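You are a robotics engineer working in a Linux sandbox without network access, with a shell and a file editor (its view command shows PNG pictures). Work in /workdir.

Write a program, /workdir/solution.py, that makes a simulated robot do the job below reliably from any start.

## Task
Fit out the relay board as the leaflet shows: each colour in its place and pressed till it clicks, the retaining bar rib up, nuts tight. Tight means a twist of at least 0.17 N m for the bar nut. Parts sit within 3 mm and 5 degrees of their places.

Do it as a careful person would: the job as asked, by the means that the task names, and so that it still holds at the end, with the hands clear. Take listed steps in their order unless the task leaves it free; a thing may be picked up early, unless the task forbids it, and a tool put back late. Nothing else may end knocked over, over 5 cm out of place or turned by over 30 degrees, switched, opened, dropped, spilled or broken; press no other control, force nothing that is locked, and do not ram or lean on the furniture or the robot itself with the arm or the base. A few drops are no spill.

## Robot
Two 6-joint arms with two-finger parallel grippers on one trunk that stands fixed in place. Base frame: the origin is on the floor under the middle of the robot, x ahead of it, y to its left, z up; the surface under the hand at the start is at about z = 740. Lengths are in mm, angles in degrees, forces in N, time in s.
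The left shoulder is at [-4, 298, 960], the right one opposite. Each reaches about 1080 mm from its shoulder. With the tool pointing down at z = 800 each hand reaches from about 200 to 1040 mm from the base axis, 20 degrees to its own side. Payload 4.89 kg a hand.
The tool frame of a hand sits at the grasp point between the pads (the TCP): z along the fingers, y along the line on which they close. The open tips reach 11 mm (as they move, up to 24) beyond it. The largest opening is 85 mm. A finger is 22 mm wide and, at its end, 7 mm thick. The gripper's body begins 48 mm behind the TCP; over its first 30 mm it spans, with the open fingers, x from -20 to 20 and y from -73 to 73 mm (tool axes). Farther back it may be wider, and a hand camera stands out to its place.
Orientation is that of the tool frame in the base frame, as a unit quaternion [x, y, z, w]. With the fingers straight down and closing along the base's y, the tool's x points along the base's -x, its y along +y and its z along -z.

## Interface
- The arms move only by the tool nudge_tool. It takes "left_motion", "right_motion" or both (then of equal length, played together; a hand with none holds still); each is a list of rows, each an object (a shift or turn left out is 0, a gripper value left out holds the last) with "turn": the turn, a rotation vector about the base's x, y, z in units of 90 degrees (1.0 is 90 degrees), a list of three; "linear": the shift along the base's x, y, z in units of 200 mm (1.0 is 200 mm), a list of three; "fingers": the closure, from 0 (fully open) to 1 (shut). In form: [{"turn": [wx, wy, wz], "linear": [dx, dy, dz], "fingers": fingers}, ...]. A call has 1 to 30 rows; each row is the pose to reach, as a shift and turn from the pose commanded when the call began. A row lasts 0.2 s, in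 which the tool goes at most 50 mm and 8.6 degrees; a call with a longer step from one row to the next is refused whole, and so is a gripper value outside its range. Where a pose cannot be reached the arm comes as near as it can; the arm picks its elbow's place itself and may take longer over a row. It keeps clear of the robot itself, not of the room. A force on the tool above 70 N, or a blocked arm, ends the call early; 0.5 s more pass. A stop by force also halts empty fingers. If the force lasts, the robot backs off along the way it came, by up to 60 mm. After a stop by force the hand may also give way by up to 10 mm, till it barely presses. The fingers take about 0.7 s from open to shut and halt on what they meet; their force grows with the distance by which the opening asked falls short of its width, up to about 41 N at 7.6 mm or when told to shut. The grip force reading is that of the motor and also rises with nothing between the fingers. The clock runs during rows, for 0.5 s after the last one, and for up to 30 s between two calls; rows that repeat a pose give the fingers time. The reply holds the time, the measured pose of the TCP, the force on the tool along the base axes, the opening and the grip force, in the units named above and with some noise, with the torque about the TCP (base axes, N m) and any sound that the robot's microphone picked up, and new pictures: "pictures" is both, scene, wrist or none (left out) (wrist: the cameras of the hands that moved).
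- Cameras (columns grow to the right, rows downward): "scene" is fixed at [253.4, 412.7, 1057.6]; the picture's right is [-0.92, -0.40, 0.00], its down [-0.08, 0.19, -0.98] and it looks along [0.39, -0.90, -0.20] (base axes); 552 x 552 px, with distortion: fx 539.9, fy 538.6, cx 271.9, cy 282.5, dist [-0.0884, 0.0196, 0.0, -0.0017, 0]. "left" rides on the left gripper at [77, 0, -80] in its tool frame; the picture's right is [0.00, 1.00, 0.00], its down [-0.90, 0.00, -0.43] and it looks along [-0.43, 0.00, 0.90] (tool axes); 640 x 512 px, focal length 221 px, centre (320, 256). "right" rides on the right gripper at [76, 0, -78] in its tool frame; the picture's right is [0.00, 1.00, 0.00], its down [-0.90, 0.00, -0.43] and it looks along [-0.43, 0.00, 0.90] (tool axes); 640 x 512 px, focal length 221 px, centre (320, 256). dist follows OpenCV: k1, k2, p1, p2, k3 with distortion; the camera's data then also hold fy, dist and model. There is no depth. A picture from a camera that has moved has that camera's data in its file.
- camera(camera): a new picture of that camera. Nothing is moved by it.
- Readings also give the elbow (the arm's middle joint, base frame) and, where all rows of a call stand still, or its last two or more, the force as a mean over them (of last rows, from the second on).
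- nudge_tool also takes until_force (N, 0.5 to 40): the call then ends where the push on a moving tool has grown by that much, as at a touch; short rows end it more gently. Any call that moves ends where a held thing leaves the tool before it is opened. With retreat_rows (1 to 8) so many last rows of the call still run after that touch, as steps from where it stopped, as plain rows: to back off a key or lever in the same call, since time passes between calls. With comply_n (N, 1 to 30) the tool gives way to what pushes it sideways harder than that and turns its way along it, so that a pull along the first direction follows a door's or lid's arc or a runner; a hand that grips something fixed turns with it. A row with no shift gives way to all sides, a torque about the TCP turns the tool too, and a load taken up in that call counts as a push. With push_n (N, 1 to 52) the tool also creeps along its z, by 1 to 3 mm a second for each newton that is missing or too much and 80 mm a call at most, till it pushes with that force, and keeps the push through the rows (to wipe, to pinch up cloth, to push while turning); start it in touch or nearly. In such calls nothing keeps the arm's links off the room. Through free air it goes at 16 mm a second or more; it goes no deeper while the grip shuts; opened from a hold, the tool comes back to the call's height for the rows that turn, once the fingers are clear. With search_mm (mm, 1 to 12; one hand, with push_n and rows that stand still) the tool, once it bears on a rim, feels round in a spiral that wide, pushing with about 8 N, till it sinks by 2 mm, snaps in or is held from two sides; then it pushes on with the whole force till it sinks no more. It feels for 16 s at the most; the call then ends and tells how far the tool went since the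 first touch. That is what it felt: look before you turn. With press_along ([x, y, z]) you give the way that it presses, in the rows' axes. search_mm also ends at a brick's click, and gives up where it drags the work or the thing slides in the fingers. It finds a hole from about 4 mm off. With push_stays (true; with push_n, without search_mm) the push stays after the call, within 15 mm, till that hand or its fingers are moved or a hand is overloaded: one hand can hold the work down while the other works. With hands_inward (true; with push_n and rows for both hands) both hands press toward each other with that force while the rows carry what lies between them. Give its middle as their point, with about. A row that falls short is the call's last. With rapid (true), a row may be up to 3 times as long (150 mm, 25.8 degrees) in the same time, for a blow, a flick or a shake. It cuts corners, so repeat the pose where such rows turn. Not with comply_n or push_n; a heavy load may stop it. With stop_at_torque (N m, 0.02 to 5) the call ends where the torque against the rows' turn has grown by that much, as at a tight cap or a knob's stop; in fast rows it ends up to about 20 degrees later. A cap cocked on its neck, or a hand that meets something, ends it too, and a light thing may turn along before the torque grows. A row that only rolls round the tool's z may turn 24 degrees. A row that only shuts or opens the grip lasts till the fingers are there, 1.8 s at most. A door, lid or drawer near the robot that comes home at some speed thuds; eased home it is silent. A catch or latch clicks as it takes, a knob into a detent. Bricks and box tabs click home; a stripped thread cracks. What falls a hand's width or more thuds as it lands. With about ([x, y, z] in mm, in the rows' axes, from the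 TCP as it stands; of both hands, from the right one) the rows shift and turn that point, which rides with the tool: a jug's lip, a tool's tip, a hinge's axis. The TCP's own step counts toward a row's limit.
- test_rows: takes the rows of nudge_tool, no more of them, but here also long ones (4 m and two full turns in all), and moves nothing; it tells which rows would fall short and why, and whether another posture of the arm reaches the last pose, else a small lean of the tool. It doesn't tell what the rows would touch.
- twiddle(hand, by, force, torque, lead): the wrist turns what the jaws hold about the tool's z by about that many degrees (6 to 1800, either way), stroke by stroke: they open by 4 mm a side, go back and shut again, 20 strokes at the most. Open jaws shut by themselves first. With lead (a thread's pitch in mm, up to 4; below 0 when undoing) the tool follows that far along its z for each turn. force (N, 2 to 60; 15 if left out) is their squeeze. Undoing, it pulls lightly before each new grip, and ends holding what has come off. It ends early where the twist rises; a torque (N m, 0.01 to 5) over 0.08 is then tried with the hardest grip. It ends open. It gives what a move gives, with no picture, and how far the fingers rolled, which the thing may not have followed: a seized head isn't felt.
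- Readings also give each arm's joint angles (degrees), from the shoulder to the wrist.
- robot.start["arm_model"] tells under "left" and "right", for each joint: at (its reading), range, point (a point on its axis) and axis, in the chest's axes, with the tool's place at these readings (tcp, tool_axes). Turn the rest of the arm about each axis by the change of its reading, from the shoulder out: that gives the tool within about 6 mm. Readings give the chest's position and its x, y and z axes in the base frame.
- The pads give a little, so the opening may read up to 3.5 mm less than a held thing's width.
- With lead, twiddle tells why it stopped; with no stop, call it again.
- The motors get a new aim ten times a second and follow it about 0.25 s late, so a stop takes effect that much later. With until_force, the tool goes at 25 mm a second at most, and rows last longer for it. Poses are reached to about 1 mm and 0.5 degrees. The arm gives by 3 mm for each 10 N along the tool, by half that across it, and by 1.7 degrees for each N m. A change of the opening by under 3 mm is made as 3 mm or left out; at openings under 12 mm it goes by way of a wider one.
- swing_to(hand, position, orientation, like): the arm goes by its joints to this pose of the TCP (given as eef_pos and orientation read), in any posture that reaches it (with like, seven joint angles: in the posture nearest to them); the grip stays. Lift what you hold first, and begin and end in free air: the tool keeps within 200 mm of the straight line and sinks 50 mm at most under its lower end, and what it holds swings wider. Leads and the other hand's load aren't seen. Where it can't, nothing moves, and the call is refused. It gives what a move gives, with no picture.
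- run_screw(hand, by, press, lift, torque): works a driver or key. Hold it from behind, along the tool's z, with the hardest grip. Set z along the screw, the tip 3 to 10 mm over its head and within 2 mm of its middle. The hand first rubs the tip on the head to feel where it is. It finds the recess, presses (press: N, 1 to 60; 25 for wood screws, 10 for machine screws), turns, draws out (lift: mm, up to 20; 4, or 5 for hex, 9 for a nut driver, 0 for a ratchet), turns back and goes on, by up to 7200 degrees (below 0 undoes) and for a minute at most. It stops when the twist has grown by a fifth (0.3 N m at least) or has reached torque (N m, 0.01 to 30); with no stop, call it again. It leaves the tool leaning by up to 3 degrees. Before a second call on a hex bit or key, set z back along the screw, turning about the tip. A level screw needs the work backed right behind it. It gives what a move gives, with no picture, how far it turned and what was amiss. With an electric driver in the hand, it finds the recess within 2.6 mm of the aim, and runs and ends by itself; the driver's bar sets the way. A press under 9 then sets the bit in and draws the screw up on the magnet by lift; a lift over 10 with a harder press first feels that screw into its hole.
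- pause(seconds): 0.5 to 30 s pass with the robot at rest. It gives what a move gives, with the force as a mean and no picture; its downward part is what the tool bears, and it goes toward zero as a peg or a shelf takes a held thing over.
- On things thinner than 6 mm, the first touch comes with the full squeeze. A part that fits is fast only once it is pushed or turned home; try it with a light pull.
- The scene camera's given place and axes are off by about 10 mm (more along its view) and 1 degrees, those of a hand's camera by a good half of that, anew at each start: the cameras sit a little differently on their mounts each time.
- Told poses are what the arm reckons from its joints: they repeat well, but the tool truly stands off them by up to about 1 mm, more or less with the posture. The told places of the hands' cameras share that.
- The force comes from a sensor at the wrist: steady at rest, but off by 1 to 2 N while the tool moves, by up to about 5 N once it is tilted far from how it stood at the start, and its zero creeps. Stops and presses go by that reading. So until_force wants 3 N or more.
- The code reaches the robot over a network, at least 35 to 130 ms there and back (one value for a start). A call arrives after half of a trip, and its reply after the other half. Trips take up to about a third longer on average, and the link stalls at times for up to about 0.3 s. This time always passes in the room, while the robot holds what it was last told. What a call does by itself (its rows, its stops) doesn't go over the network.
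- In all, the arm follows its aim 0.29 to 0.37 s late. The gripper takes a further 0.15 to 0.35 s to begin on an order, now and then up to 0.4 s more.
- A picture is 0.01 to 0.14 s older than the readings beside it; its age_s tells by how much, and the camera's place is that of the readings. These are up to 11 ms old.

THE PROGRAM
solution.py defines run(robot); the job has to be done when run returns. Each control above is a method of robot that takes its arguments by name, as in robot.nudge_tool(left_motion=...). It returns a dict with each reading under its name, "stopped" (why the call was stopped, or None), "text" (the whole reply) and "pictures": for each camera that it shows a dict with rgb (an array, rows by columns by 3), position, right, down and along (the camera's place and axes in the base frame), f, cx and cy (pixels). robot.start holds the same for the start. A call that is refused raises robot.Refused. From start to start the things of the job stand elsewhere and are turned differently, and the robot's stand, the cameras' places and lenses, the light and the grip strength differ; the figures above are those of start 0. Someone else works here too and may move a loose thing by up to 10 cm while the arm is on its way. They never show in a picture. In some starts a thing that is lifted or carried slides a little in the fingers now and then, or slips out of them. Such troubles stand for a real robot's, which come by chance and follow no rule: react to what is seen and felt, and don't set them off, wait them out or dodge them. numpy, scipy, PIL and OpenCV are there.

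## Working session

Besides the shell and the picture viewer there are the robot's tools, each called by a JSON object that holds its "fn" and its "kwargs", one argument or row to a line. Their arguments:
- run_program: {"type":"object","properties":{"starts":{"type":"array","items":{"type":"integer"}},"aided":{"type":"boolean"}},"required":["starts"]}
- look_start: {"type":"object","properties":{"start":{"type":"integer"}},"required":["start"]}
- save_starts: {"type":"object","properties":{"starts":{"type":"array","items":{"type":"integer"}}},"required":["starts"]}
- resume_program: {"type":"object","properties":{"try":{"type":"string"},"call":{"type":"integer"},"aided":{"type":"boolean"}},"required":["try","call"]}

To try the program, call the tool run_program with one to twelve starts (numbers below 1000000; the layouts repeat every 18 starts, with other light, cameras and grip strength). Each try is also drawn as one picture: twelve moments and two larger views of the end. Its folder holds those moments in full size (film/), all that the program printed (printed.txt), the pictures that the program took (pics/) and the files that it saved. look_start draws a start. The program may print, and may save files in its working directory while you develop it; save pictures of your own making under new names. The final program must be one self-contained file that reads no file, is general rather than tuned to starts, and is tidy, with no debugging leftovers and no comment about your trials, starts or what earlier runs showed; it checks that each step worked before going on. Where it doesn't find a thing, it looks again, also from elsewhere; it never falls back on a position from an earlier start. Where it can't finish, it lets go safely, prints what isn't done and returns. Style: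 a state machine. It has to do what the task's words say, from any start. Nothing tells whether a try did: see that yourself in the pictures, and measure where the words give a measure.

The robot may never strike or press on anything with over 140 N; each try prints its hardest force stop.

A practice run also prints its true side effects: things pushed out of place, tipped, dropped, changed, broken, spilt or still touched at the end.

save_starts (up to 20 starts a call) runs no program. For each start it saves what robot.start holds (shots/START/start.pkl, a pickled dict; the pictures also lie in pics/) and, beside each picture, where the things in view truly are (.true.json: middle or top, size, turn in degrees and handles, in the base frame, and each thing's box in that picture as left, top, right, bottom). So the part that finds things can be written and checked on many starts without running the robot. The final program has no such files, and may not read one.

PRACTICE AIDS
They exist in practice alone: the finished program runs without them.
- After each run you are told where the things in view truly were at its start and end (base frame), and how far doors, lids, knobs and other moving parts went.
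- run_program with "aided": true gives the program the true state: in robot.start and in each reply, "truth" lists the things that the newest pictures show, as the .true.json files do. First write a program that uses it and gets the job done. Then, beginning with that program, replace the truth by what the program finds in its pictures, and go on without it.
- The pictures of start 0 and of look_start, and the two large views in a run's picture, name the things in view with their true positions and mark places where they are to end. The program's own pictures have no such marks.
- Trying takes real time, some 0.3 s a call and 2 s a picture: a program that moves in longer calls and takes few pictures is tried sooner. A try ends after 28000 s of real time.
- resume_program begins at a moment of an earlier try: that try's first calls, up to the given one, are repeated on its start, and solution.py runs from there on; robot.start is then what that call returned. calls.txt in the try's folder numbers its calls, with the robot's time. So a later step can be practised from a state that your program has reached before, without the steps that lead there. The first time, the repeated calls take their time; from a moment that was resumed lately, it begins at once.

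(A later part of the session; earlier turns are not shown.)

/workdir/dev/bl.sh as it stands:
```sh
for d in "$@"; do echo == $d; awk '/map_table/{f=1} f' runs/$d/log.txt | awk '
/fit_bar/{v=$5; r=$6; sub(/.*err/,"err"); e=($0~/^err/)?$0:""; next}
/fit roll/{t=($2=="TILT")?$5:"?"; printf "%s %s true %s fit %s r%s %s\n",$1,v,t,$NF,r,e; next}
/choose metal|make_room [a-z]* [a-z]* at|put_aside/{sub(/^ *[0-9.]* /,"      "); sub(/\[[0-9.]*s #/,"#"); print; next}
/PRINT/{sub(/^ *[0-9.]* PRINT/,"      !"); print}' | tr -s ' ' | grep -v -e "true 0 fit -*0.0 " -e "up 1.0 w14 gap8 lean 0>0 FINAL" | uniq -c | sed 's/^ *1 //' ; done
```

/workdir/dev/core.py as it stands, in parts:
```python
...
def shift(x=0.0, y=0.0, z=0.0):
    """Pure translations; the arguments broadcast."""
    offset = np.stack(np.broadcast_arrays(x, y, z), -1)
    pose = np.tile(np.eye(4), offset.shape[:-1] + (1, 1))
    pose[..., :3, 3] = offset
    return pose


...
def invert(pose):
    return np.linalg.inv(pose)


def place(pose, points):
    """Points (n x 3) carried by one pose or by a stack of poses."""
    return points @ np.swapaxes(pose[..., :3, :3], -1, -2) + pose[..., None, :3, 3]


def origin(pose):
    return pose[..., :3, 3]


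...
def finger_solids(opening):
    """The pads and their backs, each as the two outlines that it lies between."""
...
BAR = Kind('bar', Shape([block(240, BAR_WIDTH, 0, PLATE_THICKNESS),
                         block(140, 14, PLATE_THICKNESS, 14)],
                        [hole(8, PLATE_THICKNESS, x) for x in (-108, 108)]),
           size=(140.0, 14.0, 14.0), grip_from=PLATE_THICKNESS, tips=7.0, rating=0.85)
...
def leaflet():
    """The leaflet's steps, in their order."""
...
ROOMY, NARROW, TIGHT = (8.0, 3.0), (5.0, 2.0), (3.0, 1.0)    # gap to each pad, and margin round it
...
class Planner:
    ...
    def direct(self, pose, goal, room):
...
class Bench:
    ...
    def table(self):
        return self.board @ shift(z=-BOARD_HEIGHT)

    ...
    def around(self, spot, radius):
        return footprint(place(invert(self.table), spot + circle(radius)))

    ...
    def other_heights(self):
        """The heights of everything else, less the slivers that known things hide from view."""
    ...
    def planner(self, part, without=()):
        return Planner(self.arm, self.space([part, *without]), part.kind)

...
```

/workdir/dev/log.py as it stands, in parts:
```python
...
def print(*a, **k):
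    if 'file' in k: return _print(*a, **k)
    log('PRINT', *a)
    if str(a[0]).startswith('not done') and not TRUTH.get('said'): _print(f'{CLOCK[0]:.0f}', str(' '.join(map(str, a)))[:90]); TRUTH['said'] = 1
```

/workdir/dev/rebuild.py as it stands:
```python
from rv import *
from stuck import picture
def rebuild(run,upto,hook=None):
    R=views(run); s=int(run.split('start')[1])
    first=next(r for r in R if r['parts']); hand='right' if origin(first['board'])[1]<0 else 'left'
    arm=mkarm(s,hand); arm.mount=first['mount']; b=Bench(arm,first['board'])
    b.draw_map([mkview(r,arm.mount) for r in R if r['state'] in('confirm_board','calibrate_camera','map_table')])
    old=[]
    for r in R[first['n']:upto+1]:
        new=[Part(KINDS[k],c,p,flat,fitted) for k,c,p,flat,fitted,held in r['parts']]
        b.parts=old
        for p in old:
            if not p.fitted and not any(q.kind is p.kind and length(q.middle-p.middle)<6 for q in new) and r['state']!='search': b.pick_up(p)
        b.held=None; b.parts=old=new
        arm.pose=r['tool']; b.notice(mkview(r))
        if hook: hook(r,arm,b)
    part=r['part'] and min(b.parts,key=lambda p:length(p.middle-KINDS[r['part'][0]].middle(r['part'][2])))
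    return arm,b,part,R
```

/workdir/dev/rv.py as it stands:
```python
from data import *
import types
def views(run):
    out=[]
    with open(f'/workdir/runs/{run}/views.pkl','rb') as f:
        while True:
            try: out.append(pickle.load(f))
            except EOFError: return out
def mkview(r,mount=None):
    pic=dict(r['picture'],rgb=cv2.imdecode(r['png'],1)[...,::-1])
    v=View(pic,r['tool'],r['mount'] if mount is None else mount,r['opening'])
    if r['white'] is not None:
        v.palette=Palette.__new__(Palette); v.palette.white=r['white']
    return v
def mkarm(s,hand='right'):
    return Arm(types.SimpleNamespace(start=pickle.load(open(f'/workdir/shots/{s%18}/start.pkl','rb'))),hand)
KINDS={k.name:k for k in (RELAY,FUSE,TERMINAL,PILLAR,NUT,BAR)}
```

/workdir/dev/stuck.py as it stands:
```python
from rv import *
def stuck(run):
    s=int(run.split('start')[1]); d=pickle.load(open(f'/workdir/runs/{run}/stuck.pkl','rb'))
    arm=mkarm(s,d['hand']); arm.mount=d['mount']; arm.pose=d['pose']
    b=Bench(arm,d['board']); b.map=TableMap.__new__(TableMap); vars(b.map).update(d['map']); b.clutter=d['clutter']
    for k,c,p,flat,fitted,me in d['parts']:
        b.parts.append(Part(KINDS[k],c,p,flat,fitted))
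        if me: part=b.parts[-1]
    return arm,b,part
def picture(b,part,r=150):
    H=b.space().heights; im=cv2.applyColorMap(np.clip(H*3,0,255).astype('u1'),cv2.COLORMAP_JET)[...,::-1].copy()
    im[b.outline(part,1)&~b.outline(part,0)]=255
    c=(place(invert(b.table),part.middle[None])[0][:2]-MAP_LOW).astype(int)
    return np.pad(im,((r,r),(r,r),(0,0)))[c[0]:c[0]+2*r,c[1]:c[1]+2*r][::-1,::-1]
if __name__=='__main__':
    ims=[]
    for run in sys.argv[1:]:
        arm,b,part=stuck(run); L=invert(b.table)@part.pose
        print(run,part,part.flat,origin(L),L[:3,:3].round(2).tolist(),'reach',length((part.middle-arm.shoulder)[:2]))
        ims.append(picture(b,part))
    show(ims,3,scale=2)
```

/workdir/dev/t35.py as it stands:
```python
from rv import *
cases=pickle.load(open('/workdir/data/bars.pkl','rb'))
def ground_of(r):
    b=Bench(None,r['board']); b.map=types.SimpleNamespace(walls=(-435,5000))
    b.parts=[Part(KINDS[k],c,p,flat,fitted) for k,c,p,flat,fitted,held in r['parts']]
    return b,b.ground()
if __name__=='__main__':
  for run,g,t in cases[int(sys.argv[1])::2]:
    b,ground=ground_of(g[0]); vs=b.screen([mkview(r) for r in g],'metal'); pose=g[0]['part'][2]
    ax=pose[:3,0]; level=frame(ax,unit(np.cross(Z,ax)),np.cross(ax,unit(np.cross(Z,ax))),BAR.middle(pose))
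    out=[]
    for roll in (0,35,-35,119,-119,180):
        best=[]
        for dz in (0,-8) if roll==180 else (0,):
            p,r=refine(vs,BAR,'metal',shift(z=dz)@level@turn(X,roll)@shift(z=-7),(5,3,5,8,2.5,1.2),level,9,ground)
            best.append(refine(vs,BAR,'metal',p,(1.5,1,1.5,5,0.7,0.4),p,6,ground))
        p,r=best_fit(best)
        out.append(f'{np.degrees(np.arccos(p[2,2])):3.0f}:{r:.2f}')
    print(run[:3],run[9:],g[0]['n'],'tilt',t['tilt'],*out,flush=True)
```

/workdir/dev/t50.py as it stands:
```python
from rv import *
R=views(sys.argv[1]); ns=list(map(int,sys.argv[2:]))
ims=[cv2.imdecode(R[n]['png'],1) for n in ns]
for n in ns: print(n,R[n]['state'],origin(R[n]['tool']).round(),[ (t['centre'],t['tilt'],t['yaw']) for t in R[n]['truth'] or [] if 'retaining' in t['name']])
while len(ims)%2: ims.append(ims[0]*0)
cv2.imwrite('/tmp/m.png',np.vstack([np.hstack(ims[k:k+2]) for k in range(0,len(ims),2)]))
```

```bash
cd /workdir; bash dev/bl.sh 040_start312 040_start315 040_start320 040_start311 040_start308 | cut -c1-125
```

```text
== 040_start312
125.3 v17 true 44 fit -41.0 r1.02 err [ 0. -0.1 0.3]
 choose metal bar at [-167. -80. 13.] up 0.8 w14 gap5 lean 41>5 to [-180. -260.] up 1 #23]
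 ! carry: dropped on purpose
262.6 v28 true ? fit 180.0 r1.30 
 choose metal bar at [ -62. -169. 7.] up -1.0 w24 gap8 lean 5>5 to [-180. -240.] up -1 #52]
317.9 v32 true 180 fit -180.0 r1.36 err [0.2 0.6 0.3]
 choose metal bar at [-180. -240. 7.] up -1.0 w0 gap0 lean 0>61 TIP #65]
357.5 v36 true 180 fit -180.0 r1.35 err [0.2 0.7 0.3]
 choose metal bar at [-180. -239. 7.] up -1.0 w0 gap0 lean 0>61 TIP #73]
399.7 v40 true 119 fit -119.0 r1.09 err [-0.3 -0. 0. ]
 choose metal bar at [-172. -239. 10.] up -0.5 w14 gap8 lean 29>35 to [-166. -240.] up 1 #81]
 ! take: a move was stopped: stopped in row 6 (right hand): the held thing left the tool; the commanded pose is now the measu
 ! study: the metal bar is not where it seemed to be
552.6 v53 true 0 fit 119.0 r0.66 err [101.9 265.8 7. ]
 make_room black nut at [-97. -76. 8.] up 1.0 w24 gap5 lean 0>0 to [ -20. -220.] up 1 #101]
 ! make_room: there is no way to take the metal bar
      2  ! search: the metal bar is not to be seen
915.7 v93 true 90 fit 119.0 r0.59 err [252. 252.8 13.8]
 make_room blue relay at [105. -57. 10.] up 0.0 w28 gap5 lean 25>65 to [-80. 320.] up 1 #154]
 make_room white pillar at [137. 75. 23.] up 1.0 w16 gap8 lean 5>5 to [ -0. 240.] up 1 #164]
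 ! make_room: there is no way to take the metal bar
 ! not done: metal bar on the pillars
== 040_start315
126.9 v17 true 39 fit 38.0 r0.95 err [-1.2 -0.9 -0.4]
 choose metal bar at [ -32. -143. 13.] up 0.8 w24 gap3 lean 1>19 to [ -75. -237.] up 1 #23]
 ! carry: dropped on purpose
277.3 v28 true 41 fit 43.0 r0.99 err [-0.5 -0.4 0. ]
 choose metal bar at [-15. 142. 13.] up 0.7 w14 gap3 lean 43>0 to [ 0. 160.] up 1 #54]
 ! carry: dropped on purpose
409.7 v39 true 180 fit 180.0 r1.28 err [-0.5 -0.2 -0.2]
 choose metal bar at [ -56. -169. 7.] up -1.0 w0 gap0 lean 0>61 TIP #83]
446.7 v43 true ? fit 180.0 r1.31 
 choose metal bar at [ -56. -169. 7.] up -1.0 w0 gap0 lean 0>61 TIP #91]
487.6 v47 true 180 fit -180.0 r1.32 err [-0.2 -0.8 -0.1]
 choose metal bar at [ -57. -166. 7.] up -1.0 w0 gap0 lean 0>61 TIP #99]
528.9 v51 true 119 fit -119.0 r1.14 err [-0.5 0. -0.7]
 choose metal bar at [ -56. -175. 10.] up -0.5 w14 gap5 lean 29>35 to [ -75. -237.] up 1 #107]
 ! carry: dropped on purpose
672.5 v62 true 180 fit -180.0 r1.29 err [ 0.2 -0.5 -0.2]
 choose metal bar at [ 5. -169. 7.] up -1.0 w24 gap8 lean 5>5 to [ -80. -240.] up -1 #138]
726.9 v66 true 180 fit 180.0 r1.37 err [-1.4 0. -0.1]
 choose metal bar at [ -80. -240. 7.] up -1.0 w0 gap0 lean 0>61 TIP #151]
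770.4 v70 true 180 fit 180.0 r1.35 err [-0.7 0.4 -0.1]
 choose metal bar at [ -82. -241. 7.] up -1.0 w0 gap0 lean 0>61 TIP #159]
817.3 v74 true ? fit 180.0 r1.36 
 choose metal bar at [ -82. -242. 7.] up -1.0 w0 gap0 lean 0>61 TIP #167]
861.9 v78 true 119 fit -119.0 r1.08 err [-1.3 -0.4 -0.6]
 choose metal bar at [ -75. -237. 10.] up -0.5 w14 gap5 lean 29>35 to [ -75. -237.] up 1 #175]
 ! carry: dropped on purpose
994.4 v89 true 46 fit -44.0 r1.05 err [-0.4 -0.2 -0.9]
 choose metal bar at [-166. 10. 13.] up 0.7 w24 gap8 lean 7>19 to [ -75. -237.] up 1 #204]
 ! carry: dropped on purpose
1141.7 v100 true 180 fit 180.0 r1.31 err [ 0.2 -0.7 -0.2]
 choose metal bar at [-59. 170. 7.] up -1.0 w24 gap8 lean 5>5 to [ -80. -240.] up -1 #235]
1198.0 v104 true ? fit -180.0 r1.38 
 choose metal bar at [ -79. -239. 7.] up -1.0 w0 gap0 lean 0>61 TIP #248]
1241.9 v108 true 119 fit -119.0 r1.09 err [-0.8 0.1 -0.6]
 choose metal bar at [ -71. -235. 10.] up -0.5 w14 gap5 lean 29>35 to [ -75. -237.] up 1 #256]
 put_aside metal bar at [ -76. -238. 7.] up 1.0 w14 gap8 lean 0>0 to [ -80. -240.] up 1 #274]
== 040_start320
 ! carry: dropped on purpose
205.2 v24 true 38 fit -38.0 r1.00 err [ 0.1 -0.3 -0.1]
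 choose metal bar at [-88. -0. 13.] up 0.8 w14 gap5 lean 38>0 to [ -40. -260.] up 1 #40]
 ! carry: dropped on purpose
352.6 v35 true 180 fit 180.0 r1.32 err [-0.4 -0.4 0.3]
 choose metal bar at [-97. -51. 7.] up -1.0 w0 gap0 lean 0>61 TIP #69]
392.2 v39 true 119 fit -113.0 r1.04 err [0.5 0.1 0.4]
 make_room grey terminal at [-143. -118. 8.] up 0.0 w23 gap8 lean 25>65 to [-120. -280.] up 1 #77]
 ! make_room: there is no way to take the metal bar
547.5 v46 true 119 fit 119.0 r1.01 err [-0.2 -0.1 -0.3]
 choose metal bar at [-106. -52. 10.] up -0.5 w14 gap5 lean 29>35 to [ -24. -256.] up 1 #96]
 ! take: the fingers met something beside the metal bar
632.7 v53 true 119 fit 119.0 r1.02 err [-0.1 -0.2 -0.1]
 choose metal bar at [-105. -52. 10.] up -0.5 w14 gap5 lean 29>35 to [ -24. -256.] up 1 #107]
 ! take: the fingers met something beside the metal bar
720.4 v60 true 119 fit 119.0 r1.03 err [-0.2 -0.2 -0.2]
 choose metal bar at [-106. -52. 10.] up -0.5 w14 gap5 lean 29>35 to [ -24. -256.] up 1 #118]
 ! take: the fingers met something beside the metal bar
804.4 v67 true 119 fit 119.0 r1.04 err [-0.3 -0.1 -0.2]
 choose metal bar at [-106. -52. 10.] up -0.5 w14 gap5 lean 29>35 to [ -24. -256.] up 1 #129]
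 ! take: the fingers met something beside the metal bar
891.3 v74 true 119 fit 119.0 r1.03 err [-0.3 -0. -0.2]
 choose metal bar at [-106. -52. 10.] up -0.5 w14 gap5 lean 29>35 to [ -24. -256.] up 1 #140]
 ! take: the fingers met something beside the metal bar
 ! not done: metal bar on the pillars
== 040_start311
136.7 v19 true 5 fit 0.0 r1.19 err [-0. -0.3 0.2]
 choose metal bar at [-130. 18. 16.] up 1.0 w14 gap8 lean 4>0 FINAL #27]
 ! carry: dropped on purpose
213.3 v26 true 180 fit 180.0 r1.36 err [ 0.2 -0.6 0.2]
 choose metal bar at [-111. 10. 7.] up -1.0 w24 gap8 lean 5>5 to [ -60. -200.] up -1 #43]
271.3 v30 true 180 fit 180.0 r1.34 err [-0.2 -0.4 0.1]
 choose metal bar at [ -61. -199. 7.] up -1.0 w0 gap0 lean 0>61 TIP #56]
312.9 v34 true 180 fit 180.0 r1.34 err [-0.1 0.2 0.2]
 choose metal bar at [ -60. -199. 7.] up -1.0 w0 gap0 lean 0>61 TIP #64]
358.4 v38 true 180 fit 180.0 r1.34 err [-0.2 0.1 0.1]
 choose metal bar at [ -60. -199. 7.] up -1.0 w0 gap0 lean 0>61 TIP #72]
402.5 v42 true 180 fit 180.0 r1.33 err [ 0.2 -0.3 0.1]
 choose metal bar at [ -57. -197. 7.] up -1.0 w0 gap0 lean 0>61 TIP #80]
445.6 v46 true ? fit -180.0 r1.34 
 choose metal bar at [ -57. -198. 7.] up -1.0 w0 gap0 lean 0>61 TIP #88]
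489.6 v50 true 180 fit 180.0 r1.33 err [ 0. -0.6 0.1]
 choose metal bar at [ -56. -198. 7.] up -1.0 w0 gap0 lean 0>61 TIP #96]
533.2 v54 true 119 fit -119.0 r0.92 err [-0.4 -1.2 -0.4]
 choose metal bar at [ -64. -203. 10.] up -0.5 w14 gap5 lean 29>35 to [ -36. -236.] up 1 #104]
 ! carry: dropped on purpose
668.6 v65 true 35 fit -34.0 r1.03 err [-0.2 -0.3 -0.5]
 choose metal bar at [-91. -70. 13.] up 0.8 w14 gap8 lean 34>0 to [ 0. -260.] up 1 #134]
 ! carry: dropped on purpose
 make_room metal bar at [-94. -17. 7.] up 1.0 w14 gap3 lean 0>0 to [ 0. -260.] up 1 #163]
 ! take: the fingers met something beside the metal bar
 choose metal bar at [-95. -17. 7.] up 1.0 w14 gap3 lean 0>0 to [ 0. -260.] up 1 #174]
 choose metal bar at [ 0. -260. 7.] up 1.0 w14 gap8 lean 0>0 to [ 0. -260.] up 1 #187]
 choose metal bar at [ -0. -261. 7.] up 1.0 w14 gap8 lean 0>0 to [ 0. -260.] up 1 #200]
 choose metal bar at [ -0. -261. 7.] up 1.0 w14 gap8 lean 0>0 to [ 0. -260.] up 1 #213]
 choose metal bar at [ -0. -260. 7.] up 1.0 w14 gap8 lean 0>0 to [ 0. -260.] up 1 #226]
 choose metal bar at [ 1. -260. 7.] up 1.0 w14 gap8 lean 0>0 to [ 0. -260.] up 1 #239]
 choose metal bar at [ -0. -260. 7.] up 1.0 w14 gap8 lean 0>0 to [ 0. -260.] up 1 #252]
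 choose metal bar at [ 0. -260. 7.] up 1.0 w14 gap8 lean 0>0 to [ 0. -260.] up 1 #265]
 choose metal bar at [ 0. -261. 7.] up 1.0 w14 gap8 lean 0>0 to [ 0. -260.] up 1 #278]
 choose metal bar at [ -0. -260. 7.] up 1.0 w14 gap8 lean 0>0 to [ 0. -260.] up 1 #291]
 choose metal bar at [ 0. -261. 7.] up 1.0 w14 gap8 lean 0>0 to [ 0. -260.] up 1 #304]
 choose metal bar at [ -0. -260. 7.] up 1.0 w14 gap8 lean 0>0 to [ 0. -260.] up 1 #317]
 choose metal bar at [ -0. -261. 7.] up 1.0 w14 gap8 lean 0>0 to [ 0. -260.] up 1 #330]
 choose metal bar at [ -0. -260. 7.] up 1.0 w14 gap8 lean 0>0 to [ 0. -260.] up 1 #343]
 choose metal bar at [ -0. -260. 7.] up 1.0 w14 gap8 lean 0>0 to [ 0. -260.] up 1 #356]
 choose metal bar at [ 1. -261. 7.] up 1.0 w14 gap8 lean 0>0 to [ 0. -260.] up 1 #369]
 choose metal bar at [ -0. -261. 7.] up 1.0 w14 gap8 lean 0>0 to [ 0. -260.] up 1 #382]
 choose metal bar at [ 0. -260. 7.] up 1.0 w14 gap8 lean 0>0 to [ 0. -260.] up 1 #395]
 choose metal bar at [ -0. -261. 7.] up 1.0 w14 gap8 lean 0>0 to [ 0. -260.] up 1 #408]
 choose metal bar at [ 0. -260. 7.] up 1.0 w14 gap8 lean 0>0 to [ 0. -260.] up 1 #421]
 choose metal bar at [ 0. -261. 7.] up 1.0 w14 gap8 lean 0>0 to [ 0. -260.] up 1 #434]
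 choose metal bar at [ 0. -260. 7.] up 1.0 w14 gap8 lean 0>0 to [ 0. -260.] up 1 #447]
 choose metal bar at [ -0. -260. 7.] up 1.0 w14 gap8 lean 0>0 to [ 0. -260.] up 1 #460]
 choose metal bar at [ -0. -261. 7.] up 1.0 w14 gap8 lean 0>0 to [ 0. -260.] up 1 #473]
 choose metal bar at [ -0. -261. 7.] up 1.0 w14 gap8 lean 0>0 to [ 0. -260.] up 1 #486]
 choose metal bar at [ -0. -260. 7.] up 1.0 w14 gap8 lean 0>0 to [ 0. -260.] up 1 #499]
 choose metal bar at [ 0. -260. 7.] up 1.0 w14 gap8 lean 0>0 to [ 0. -260.] up 1 #512]
 ! not done: metal bar on the pillars
== 040_start308
 ! carry: dropped on purpose
216.4 v27 true 38 fit 36.0 r1.11 err [ 0.7 0.5 -0.7]
 choose metal bar at [-122. -23. 13.] up 0.8 w24 gap8 lean 1>19 to [139. 254.] up 1 #48]
 ! carry: dropped on purpose
355.9 v38 true 36 fit -36.0 r1.09 err [ 0.9 1.1 -0.7]
 choose metal bar at [-89. 16. 13.] up 0.8 w14 gap8 lean 36>0 to [ 60. 280.] up 1 #77]
 ! carry: dropped on purpose
489.1 v49 true 180 fit 180.0 r1.43 err [ 1. 0.5 -0.2]
 choose metal bar at [-115. 36. 7.] up -1.0 w24 gap8 lean 0>0 to [ 80. 280.] up -1 #106]
541.2 v53 true 180 fit 180.0 r1.38 err [-0.2 0.4 -0.3]
 choose metal bar at [ 80. 280. 7.] up -1.0 w0 gap0 lean 0>61 TIP #119]
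 ! approach: the metal bar is not where it was
604.1 v60 true 180 fit -180.0 r1.38 err [-0.1 0.7 -0.3]
 choose metal bar at [176. 252. 7.] up -1.0 w0 gap0 lean 0>61 TIP #128]
645.4 v64 true 119 fit -119.0 r1.09 err [ 0.2 1.1 -0.8]
 choose metal bar at [180. 260. 10.] up -0.5 w14 gap5 lean 29>35 to [120. 274.] up 1 #136]
 ! carry: dropped on purpose
788.2 v75 true 180 fit -180.0 r1.43 err [ 0.9 0.7 -0.2]
 choose metal bar at [-118. 15. 7.] up -1.0 w24 gap8 lean 0>0 to [ 80. 280.] up -1 #167]
839.7 v79 true ? fit 180.0 r1.39 
 choose metal bar at [ 80. 279. 7.] up -1.0 w0 gap0 lean 0>61 TIP #180]
882.0 v83 true 119 fit -119.0 r1.10 err [-0.2 0.9 -0.8]
 choose metal bar at [ 84. 287. 10.] up -0.5 w14 gap5 lean 29>35 to [ 59. 274.] up 1 #188]
 ! carry: dropped on purpose
1030.7 v94 true 180 fit 180.0 r1.43 err [ 1.1 1.1 -0.2]
 choose metal bar at [-117. -66. 7.] up -1.0 w24 gap8 lean 5>5 to [120. 260.] up -1 #219]
1086.2 v98 true 180 fit -180.0 r1.39 err [ 0.2 0.8 -0.3]
 choose metal bar at [120. 260. 7.] up -1.0 w0 gap0 lean 0>61 TIP #232]
1128.2 v102 true 119 fit -119.0 r1.01 err [-0.2 1.3 -0.8]
 choose metal bar at [123. 269. 10.] up -0.5 w14 gap5 lean 29>35 to [120. 274.] up 1 #240]
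 put_aside metal bar at [121. 273. 7.] up 1.0 w14 gap8 lean 0>0 to [120. 260.] up 1 #260]
```

```bash
cd /workdir && awk '$1+0>=399 && $1+0<=560' runs/040_start312/log.txt | cut -c1-170 | grep -v PRINT | head -20; awk '$1+0>=547 && $1+0<=600' runs/040_start320/log.txt | cut -c1-190 | grep -v PRINT | head; dev/py dev/t50.py 040_start312 42 43 44 45; cp /tmp/m.png /tmp/m1.png; dev/py dev/t50.py 040_start320 46 47 48 49; cat dev/t48.py
```

```text
  399.7    fit_bar metal bar v40 1.09 at [-171.6 -239.2    9.9] z-row [-0.0, -0.87, -0.48] err [-0.3 -0.   0. ]
  399.7 study flat False [8.9s #81]
  399.7     TILT metal bar 119 [736.0, 763.0] fit roll -119.0
  399.7 choose metal bar at [-172. -239.   10.] up -0.5 w14 gap8 lean 29>35 to [-166. -240.] up 1 [1.0s #81]
  408.5    refine approach bar v43 1.14 shift [-0.  -0.2 -0.1] turn [ 0.8  0.1 -0.1] err [-0.4 -0.   0.2]
  408.5 approach [ 472.8 -580.8  815.6] op 30.4 [1.7s #82]
  418.5       . [ 474.  -579.6  814.9] op 0.0 ['stopped in row 6 (right hand): the held thing left the tool; the commanded pose is now the measured one']
  418.5 take RAISED Trouble('a move was stopped: stopped in row 6 (right hand): the held thing left the tool; the comman call 86
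  421.7 recover [ 454.7 -579.5  849.9] op 0.0 [0.0s #88]
  437.5    find_bar metal bar v44 0.86 at [-83.  -17.7  15. ] z-row [-0.01, 0.87, -0.48] err [100.2 224.5   5. ]
  437.5 search [ 480.4 -522.7  937.7] op 84.8 [34.6s #91]
  437.5 choose [ 480.4 -522.7  937.7] op 84.8 [0.0s #91]
  482.3    fit_bar metal bar v47 0.59 at [-81.4 -14.8  15.2] z-row [0.04, 0.87, -0.48] err [101.8 227.4   5.3]
  482.3 study RAISED Trouble('the metal bar is not where it seemed to be') call 94
  492.7 recover [ 592.3 -306.2  930.1] op 84.8 [0.0s #95]
  508.1    find_bar metal bar v50 0.66 at [-81.6  56.2  14.9] z-row [0.02, 0.87, -0.48] err [101.6 298.4   5. ]
  508.1 search [ 591.3 -302.4  937. ] op 84.8 [93.4s #98]
  508.1 choose [ 591.3 -302.4  937. ] op 84.8 [0.0s #98]
  552.6    fit_bar metal bar v53 0.66 at [-81.3  23.6  16.9] z-row [-0.01, 0.87, -0.48] err [101.9 265.8   7. ]
  552.6 study flat False [13.1s #101]
  547.5    fit_bar metal bar v46 1.01 at [-105.6  -52.1    9.8] z-row [-0.0, 0.87, -0.48] err [-0.2 -0.1 -0.3]
  547.5 study flat False [12.1s #96]
  547.5     TILT metal bar 119 [736.0, 763.0] fit roll 119.0
  547.5 choose metal bar at [-106.  -52.   10.] up -0.5 w14 gap5 lean 29>35 to [ -24. -256.] up 1 [1.7s #96]
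  560.6    refine approach bar v49 1.06 shift [0.2 0.  0.3] turn [-0.3 -0.1  0.1] err [ 0.1  0.1 -0.4]
  560.6 approach [ 560.8 -412.   814.3] op 23.5 [2.2s #97]
  567.5       . [ 540.5 -412.3  778.9] op 23.5 ["stopped in row 17 (right hand): the force on the tool changed by as much as was asked; the commanded pose now lies on the row's line, as far 
  567.5 take RAISED Trouble('the fingers met something beside the metal bar') call 99
  571.6 recover [ 575.2 -412.   842.1] op 23.5 [0.0s #101]
  587.5    find_bar metal bar v50 0.73 at [-102.1  -51.8    9.8] z-row [-0.0, -0.87, -0.48] err [ 3.3  0.2 -0.2]
42 study [ 505. -528.  925.] [([509.0, -550.0, 750.0], 119, -90.0)]
43 approach [ 473. -581.  816.] [([509.0, -550.0, 750.0], 119, -90.0)]
44 search [ 508. -548.  940.] [([497.0, -553.0, 750.0], 119, -92.0)]
45 search [ 478. -575.  938.] [([497.0, -553.0, 750.0], 119, -92.0)]
46 study [ 562. -415.  898.] [([525.0, -413.0, 750.0], 119, 92.0)]
47 study [ 530. -419.  903.] [([525.0, -413.0, 750.0], 119, 92.0)]
48 study [ 525. -408.  903.] [([525.0, -413.0, 750.0], 119, 92.0)]
49 approach [ 561. -412.  814.] [([525.0, -413.0, 750.0], 119, 92.0)]
from t35 import *
import itertools
k=0
for s in (264,265,267,270,271,273):
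    run=f'036_start{s}'; R=views(run); arm=b0=None
    for st,g in itertools.groupby(R,key=lambda r:r['state']):
        g=list(g)
        if st!='search' or g[0]['step'][0]!='bar': continue
        ts=[t for r in g for t in (r['truth'] or []) if t['name']=='retaining bar']
        if not ts or not 30<ts[0]['tilt']<170: continue
        k+=1
        if k%2!=int(sys.argv[1]): continue
        t=ts[0]; b,ground=ground_of(g[0]); out=[]
        where=footprint(rectangle(175,400))
        for gg in (g[:3],g[3:14]):
            if not gg: continue
            vs=b.screen([mkview(r) for r in gg],'metal'); p,r=find_bar(vs,ground,where)
            out.append('none' if p is None else f"{np.degrees(np.arccos(p[2,2])):.0f} {r:.2f} e{length(BAR.middle(p)-t['centre']):.0f}")
        print(s,g[0]['n'],len(g),t['tilt'],place(invert(b.table),np.array([t['centre']]))[0].round(),out,flush=True)
```

View /tmp/m1.png

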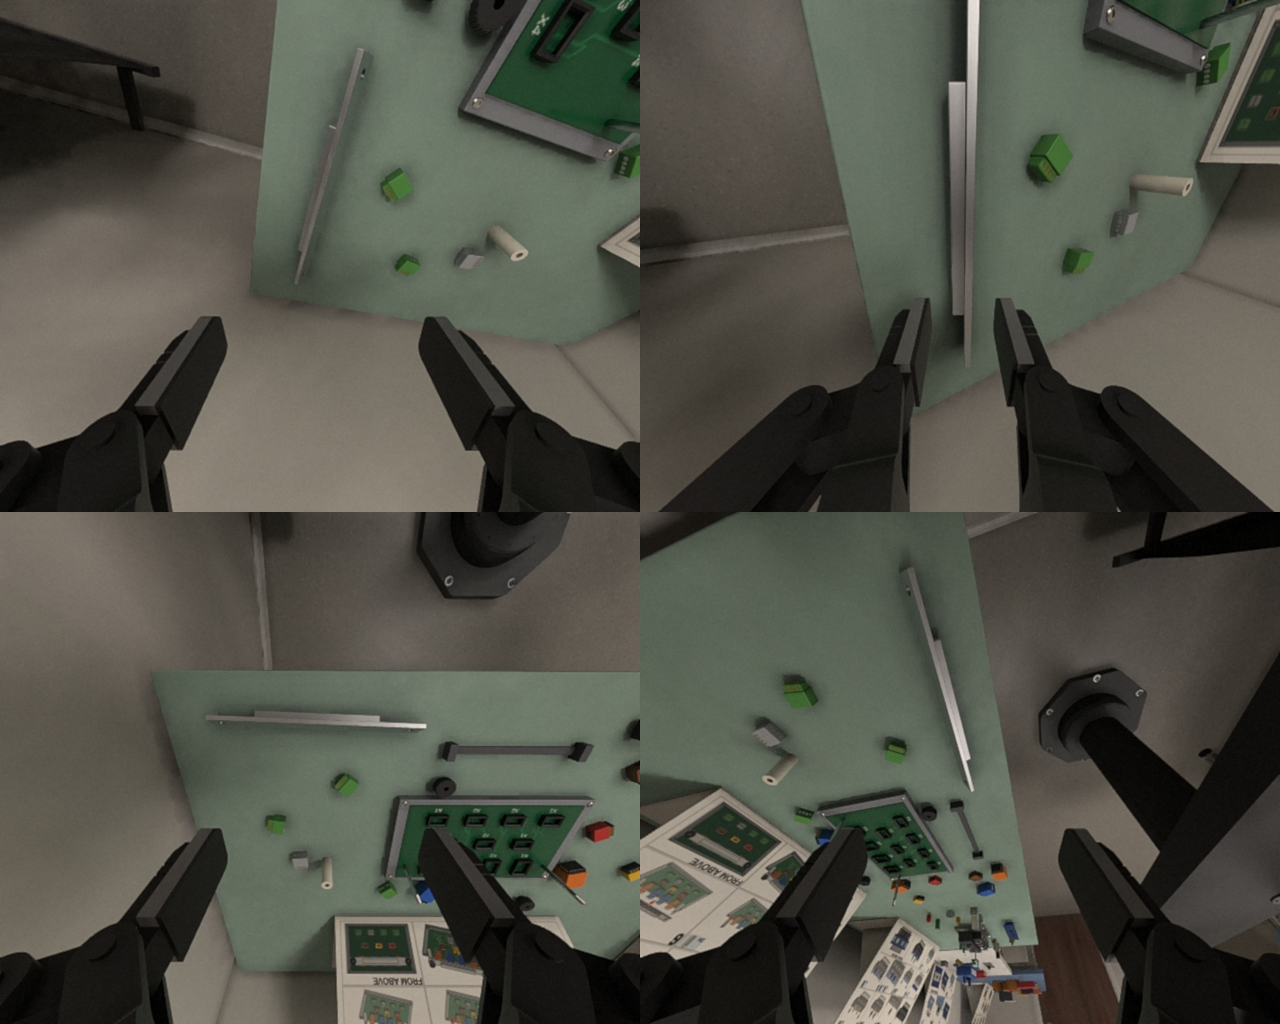

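View /tmp/m.png

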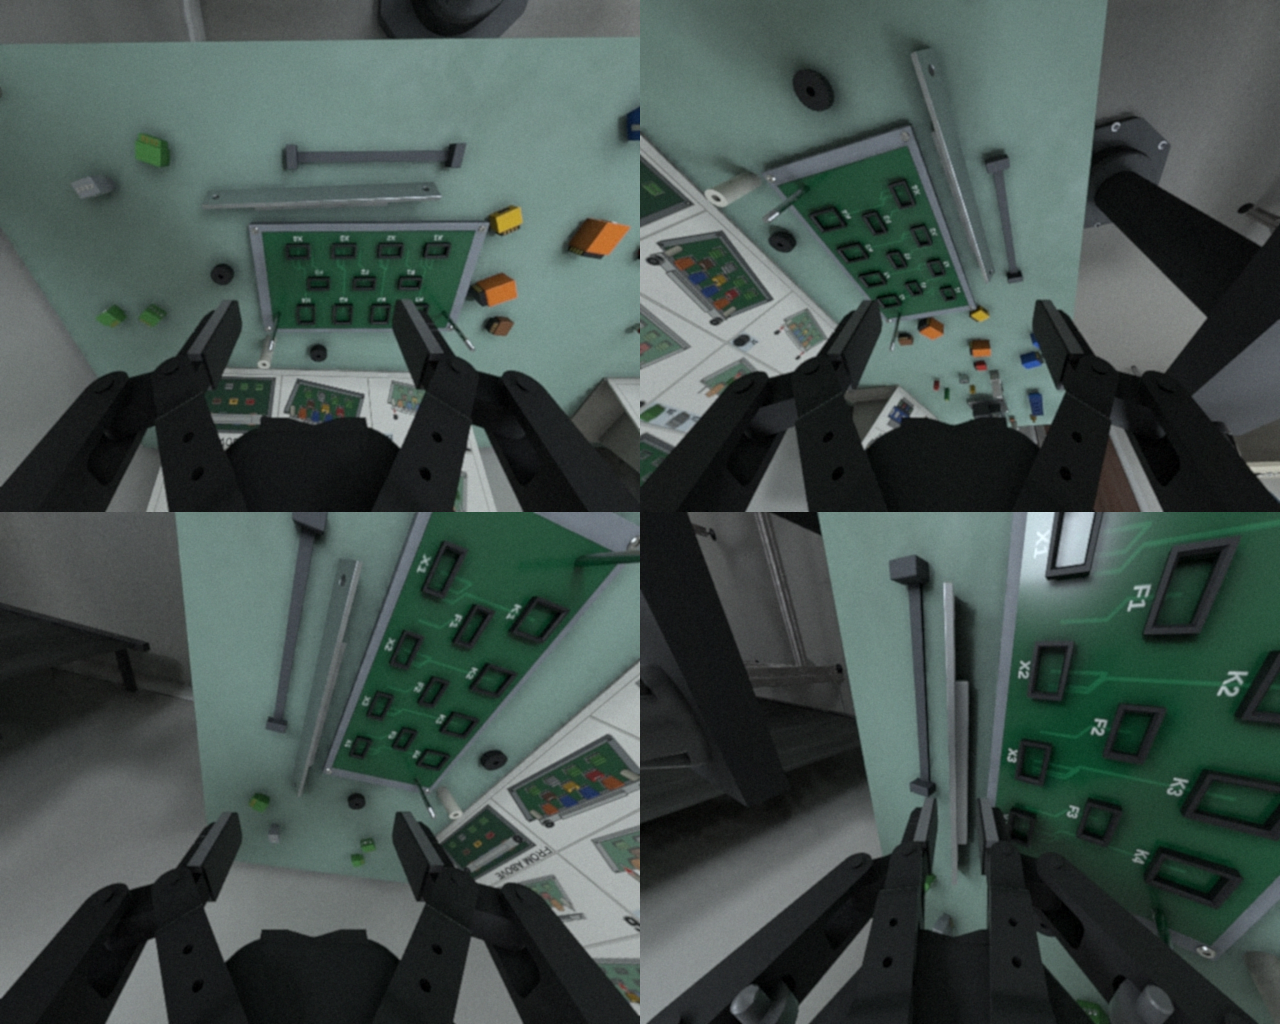

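```bash
cd /workdir && cat > dev/x.py <<'EOF'
from rebuild import *
R=views('040_start320'); r=R[49]; p=r['plan']; pose=r['part'][2]; T=invert(r['board']@shift(z=-14))
tool=pose@p['grip']; print(p['grip'].round(2), origin(tool), (T@tool).round(2))
stop=tool.copy(); stop[:3,3]=[540.5,-412.3,778.9]
for name,t in(('goal',tool),('stop',stop)):
    print(name)
    for s in finger_solids(23.5):
        print('  ',place(T@t,np.vstack(s))[:,[0,2]].round(1)[[0,2,4,6]].tolist())
print(place(T@pose,BAR.shape.corners[:16])[:,[0,2]].round(1)[[0,2,4,6,8,10,12,14]].tolist())
EOF
dev/py dev/x.py; grep -n "touch\|met something" runs/040_start311/log.txt | head -3; cat > dev/x2.py <<'EOF'
from rebuild import *
R=views('040_start311'); n=[r['n'] for r in R if r['state']=='study'][-1]
arm,b,part,R=rebuild('040_start311',n)
bar=next(p for p in b.parts if p.kind is BAR); goal=b.board@leaflet()[13].place
print(b.planner(bar).direct(bar.pose,goal,ROOMY) is not None)
b.touched|=b.around(origin(b.table@shift(-94,-17)),55)
print(b.planner(bar).direct(bar.pose,goal,ROOMY) is not None)
h=b.other_heights()*b.touched; print(np.unique(h,return_counts=True))
EOF
dev/py dev/x2.py
```

```text
[[ 1.   -0.   -0.    0.  ]
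 [-0.    0.   -1.   26.29]
 [ 0.    1.    0.    7.  ]
 [ 0.    0.    0.    1.  ]] [ 537.59 -412.7   772.73] [[ -0.03   0.87  -0.48 -92.86]
 [  1.     0.03  -0.02 -51.65]
 [ -0.    -0.48  -0.87  32.74]
 [  0.     0.     0.     1.  ]]
goal
   [[-93.9, 6.1], [-88.0, 2.4], [-75.4, 39.3], [-69.6, 35.7]]
   [[-82.8, 15.9], [-80.7, 14.4], [-71.7, 41.8], [-56.8, 33.1]]
   [[-114.4, 17.5], [-121.7, 21.1], [-96.0, 50.7], [-103.2, 54.3]]
   [[-112.1, 32.1], [-115.2, 33.6], [-95.7, 55.2], [-112.3, 63.9]]
stop
   [[-90.9, 12.2], [-85.1, 8.6], [-72.5, 45.5], [-66.7, 41.8]]
   [[-79.9, 22.1], [-77.8, 20.6], [-68.8, 48.0], [-53.9, 39.3]]
   [[-111.5, 23.6], [-118.7, 27.3], [-93.1, 56.9], [-100.3, 60.5]]
   [[-109.2, 38.3], [-112.3, 39.8], [-92.8, 61.3], [-109.4, 70.1]]
[[-113.7, 2.7], [-109.7, 23.6], [-109.3, 0.2], [-105.4, 21.2], [-108.5, 4.6], [-106.2, 16.8], [-100.6, 0.2], [-98.3, 12.5]]
145:  816.7 take RAISED Trouble('the fingers met something beside the metal bar') call 166
146:  816.7 PRINT take: the fingers met something beside the metal bar
True
True
(array([ 0,  3,  6, 10, 14], dtype=int16), array([1250951,       4,      46,     132,      67]))
```

```bash
cd /workdir && ls && ls dev/src && wc -l dev/src/*.py && cat dev/build.sh && cat dev/ed.py
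```

```text
bak
data
dev
pics
runs
shots
solution.py
start0
10_geometry.py
20_arm.py
30_view.py
40_board.py
45_colour.py
50_parts.py
52_fit.py
55_map.py
60_plan.py
65_grips.py
70_bench.py
80_job.py
   126 dev/src/10_geometry.py
   220 dev/src/20_arm.py
    98 dev/src/30_view.py
   146 dev/src/40_board.py
    47 dev/src/45_colour.py
   163 dev/src/50_parts.py
   135 dev/src/52_fit.py
   253 dev/src/55_map.py
   125 dev/src/60_plan.py
   297 dev/src/65_grips.py
   239 dev/src/70_bench.py
   525 dev/src/80_job.py
  2374 total
#!/bin/bash
# usage: build.sh [extra.py]   -> solution.py (with the extra appended) and dev/core.py
cd /workdir
cat dev/src/*.py > dev/core.py
cat dev/core.py "$@" > solution.py
def sub(f,a,b,n=1):
    p='/workdir/dev/src/'+f; s=open(p).read(); assert s.count(a)==n,(f,a,s.count(a)); open(p,'w').write(s.replace(a,b))
def between(f,a,b,new):
    """replace from start of a up to (not including) b"""
    p='/workdir/dev/src/'+f; s=open(p).read(); assert s.count(a)==1,(f,a,s.count(a)); i=s.index(a); j=s.index(b,i+1) if b else len(s)
    open(p,'w').write(s[:i]+new+s[j:])
```

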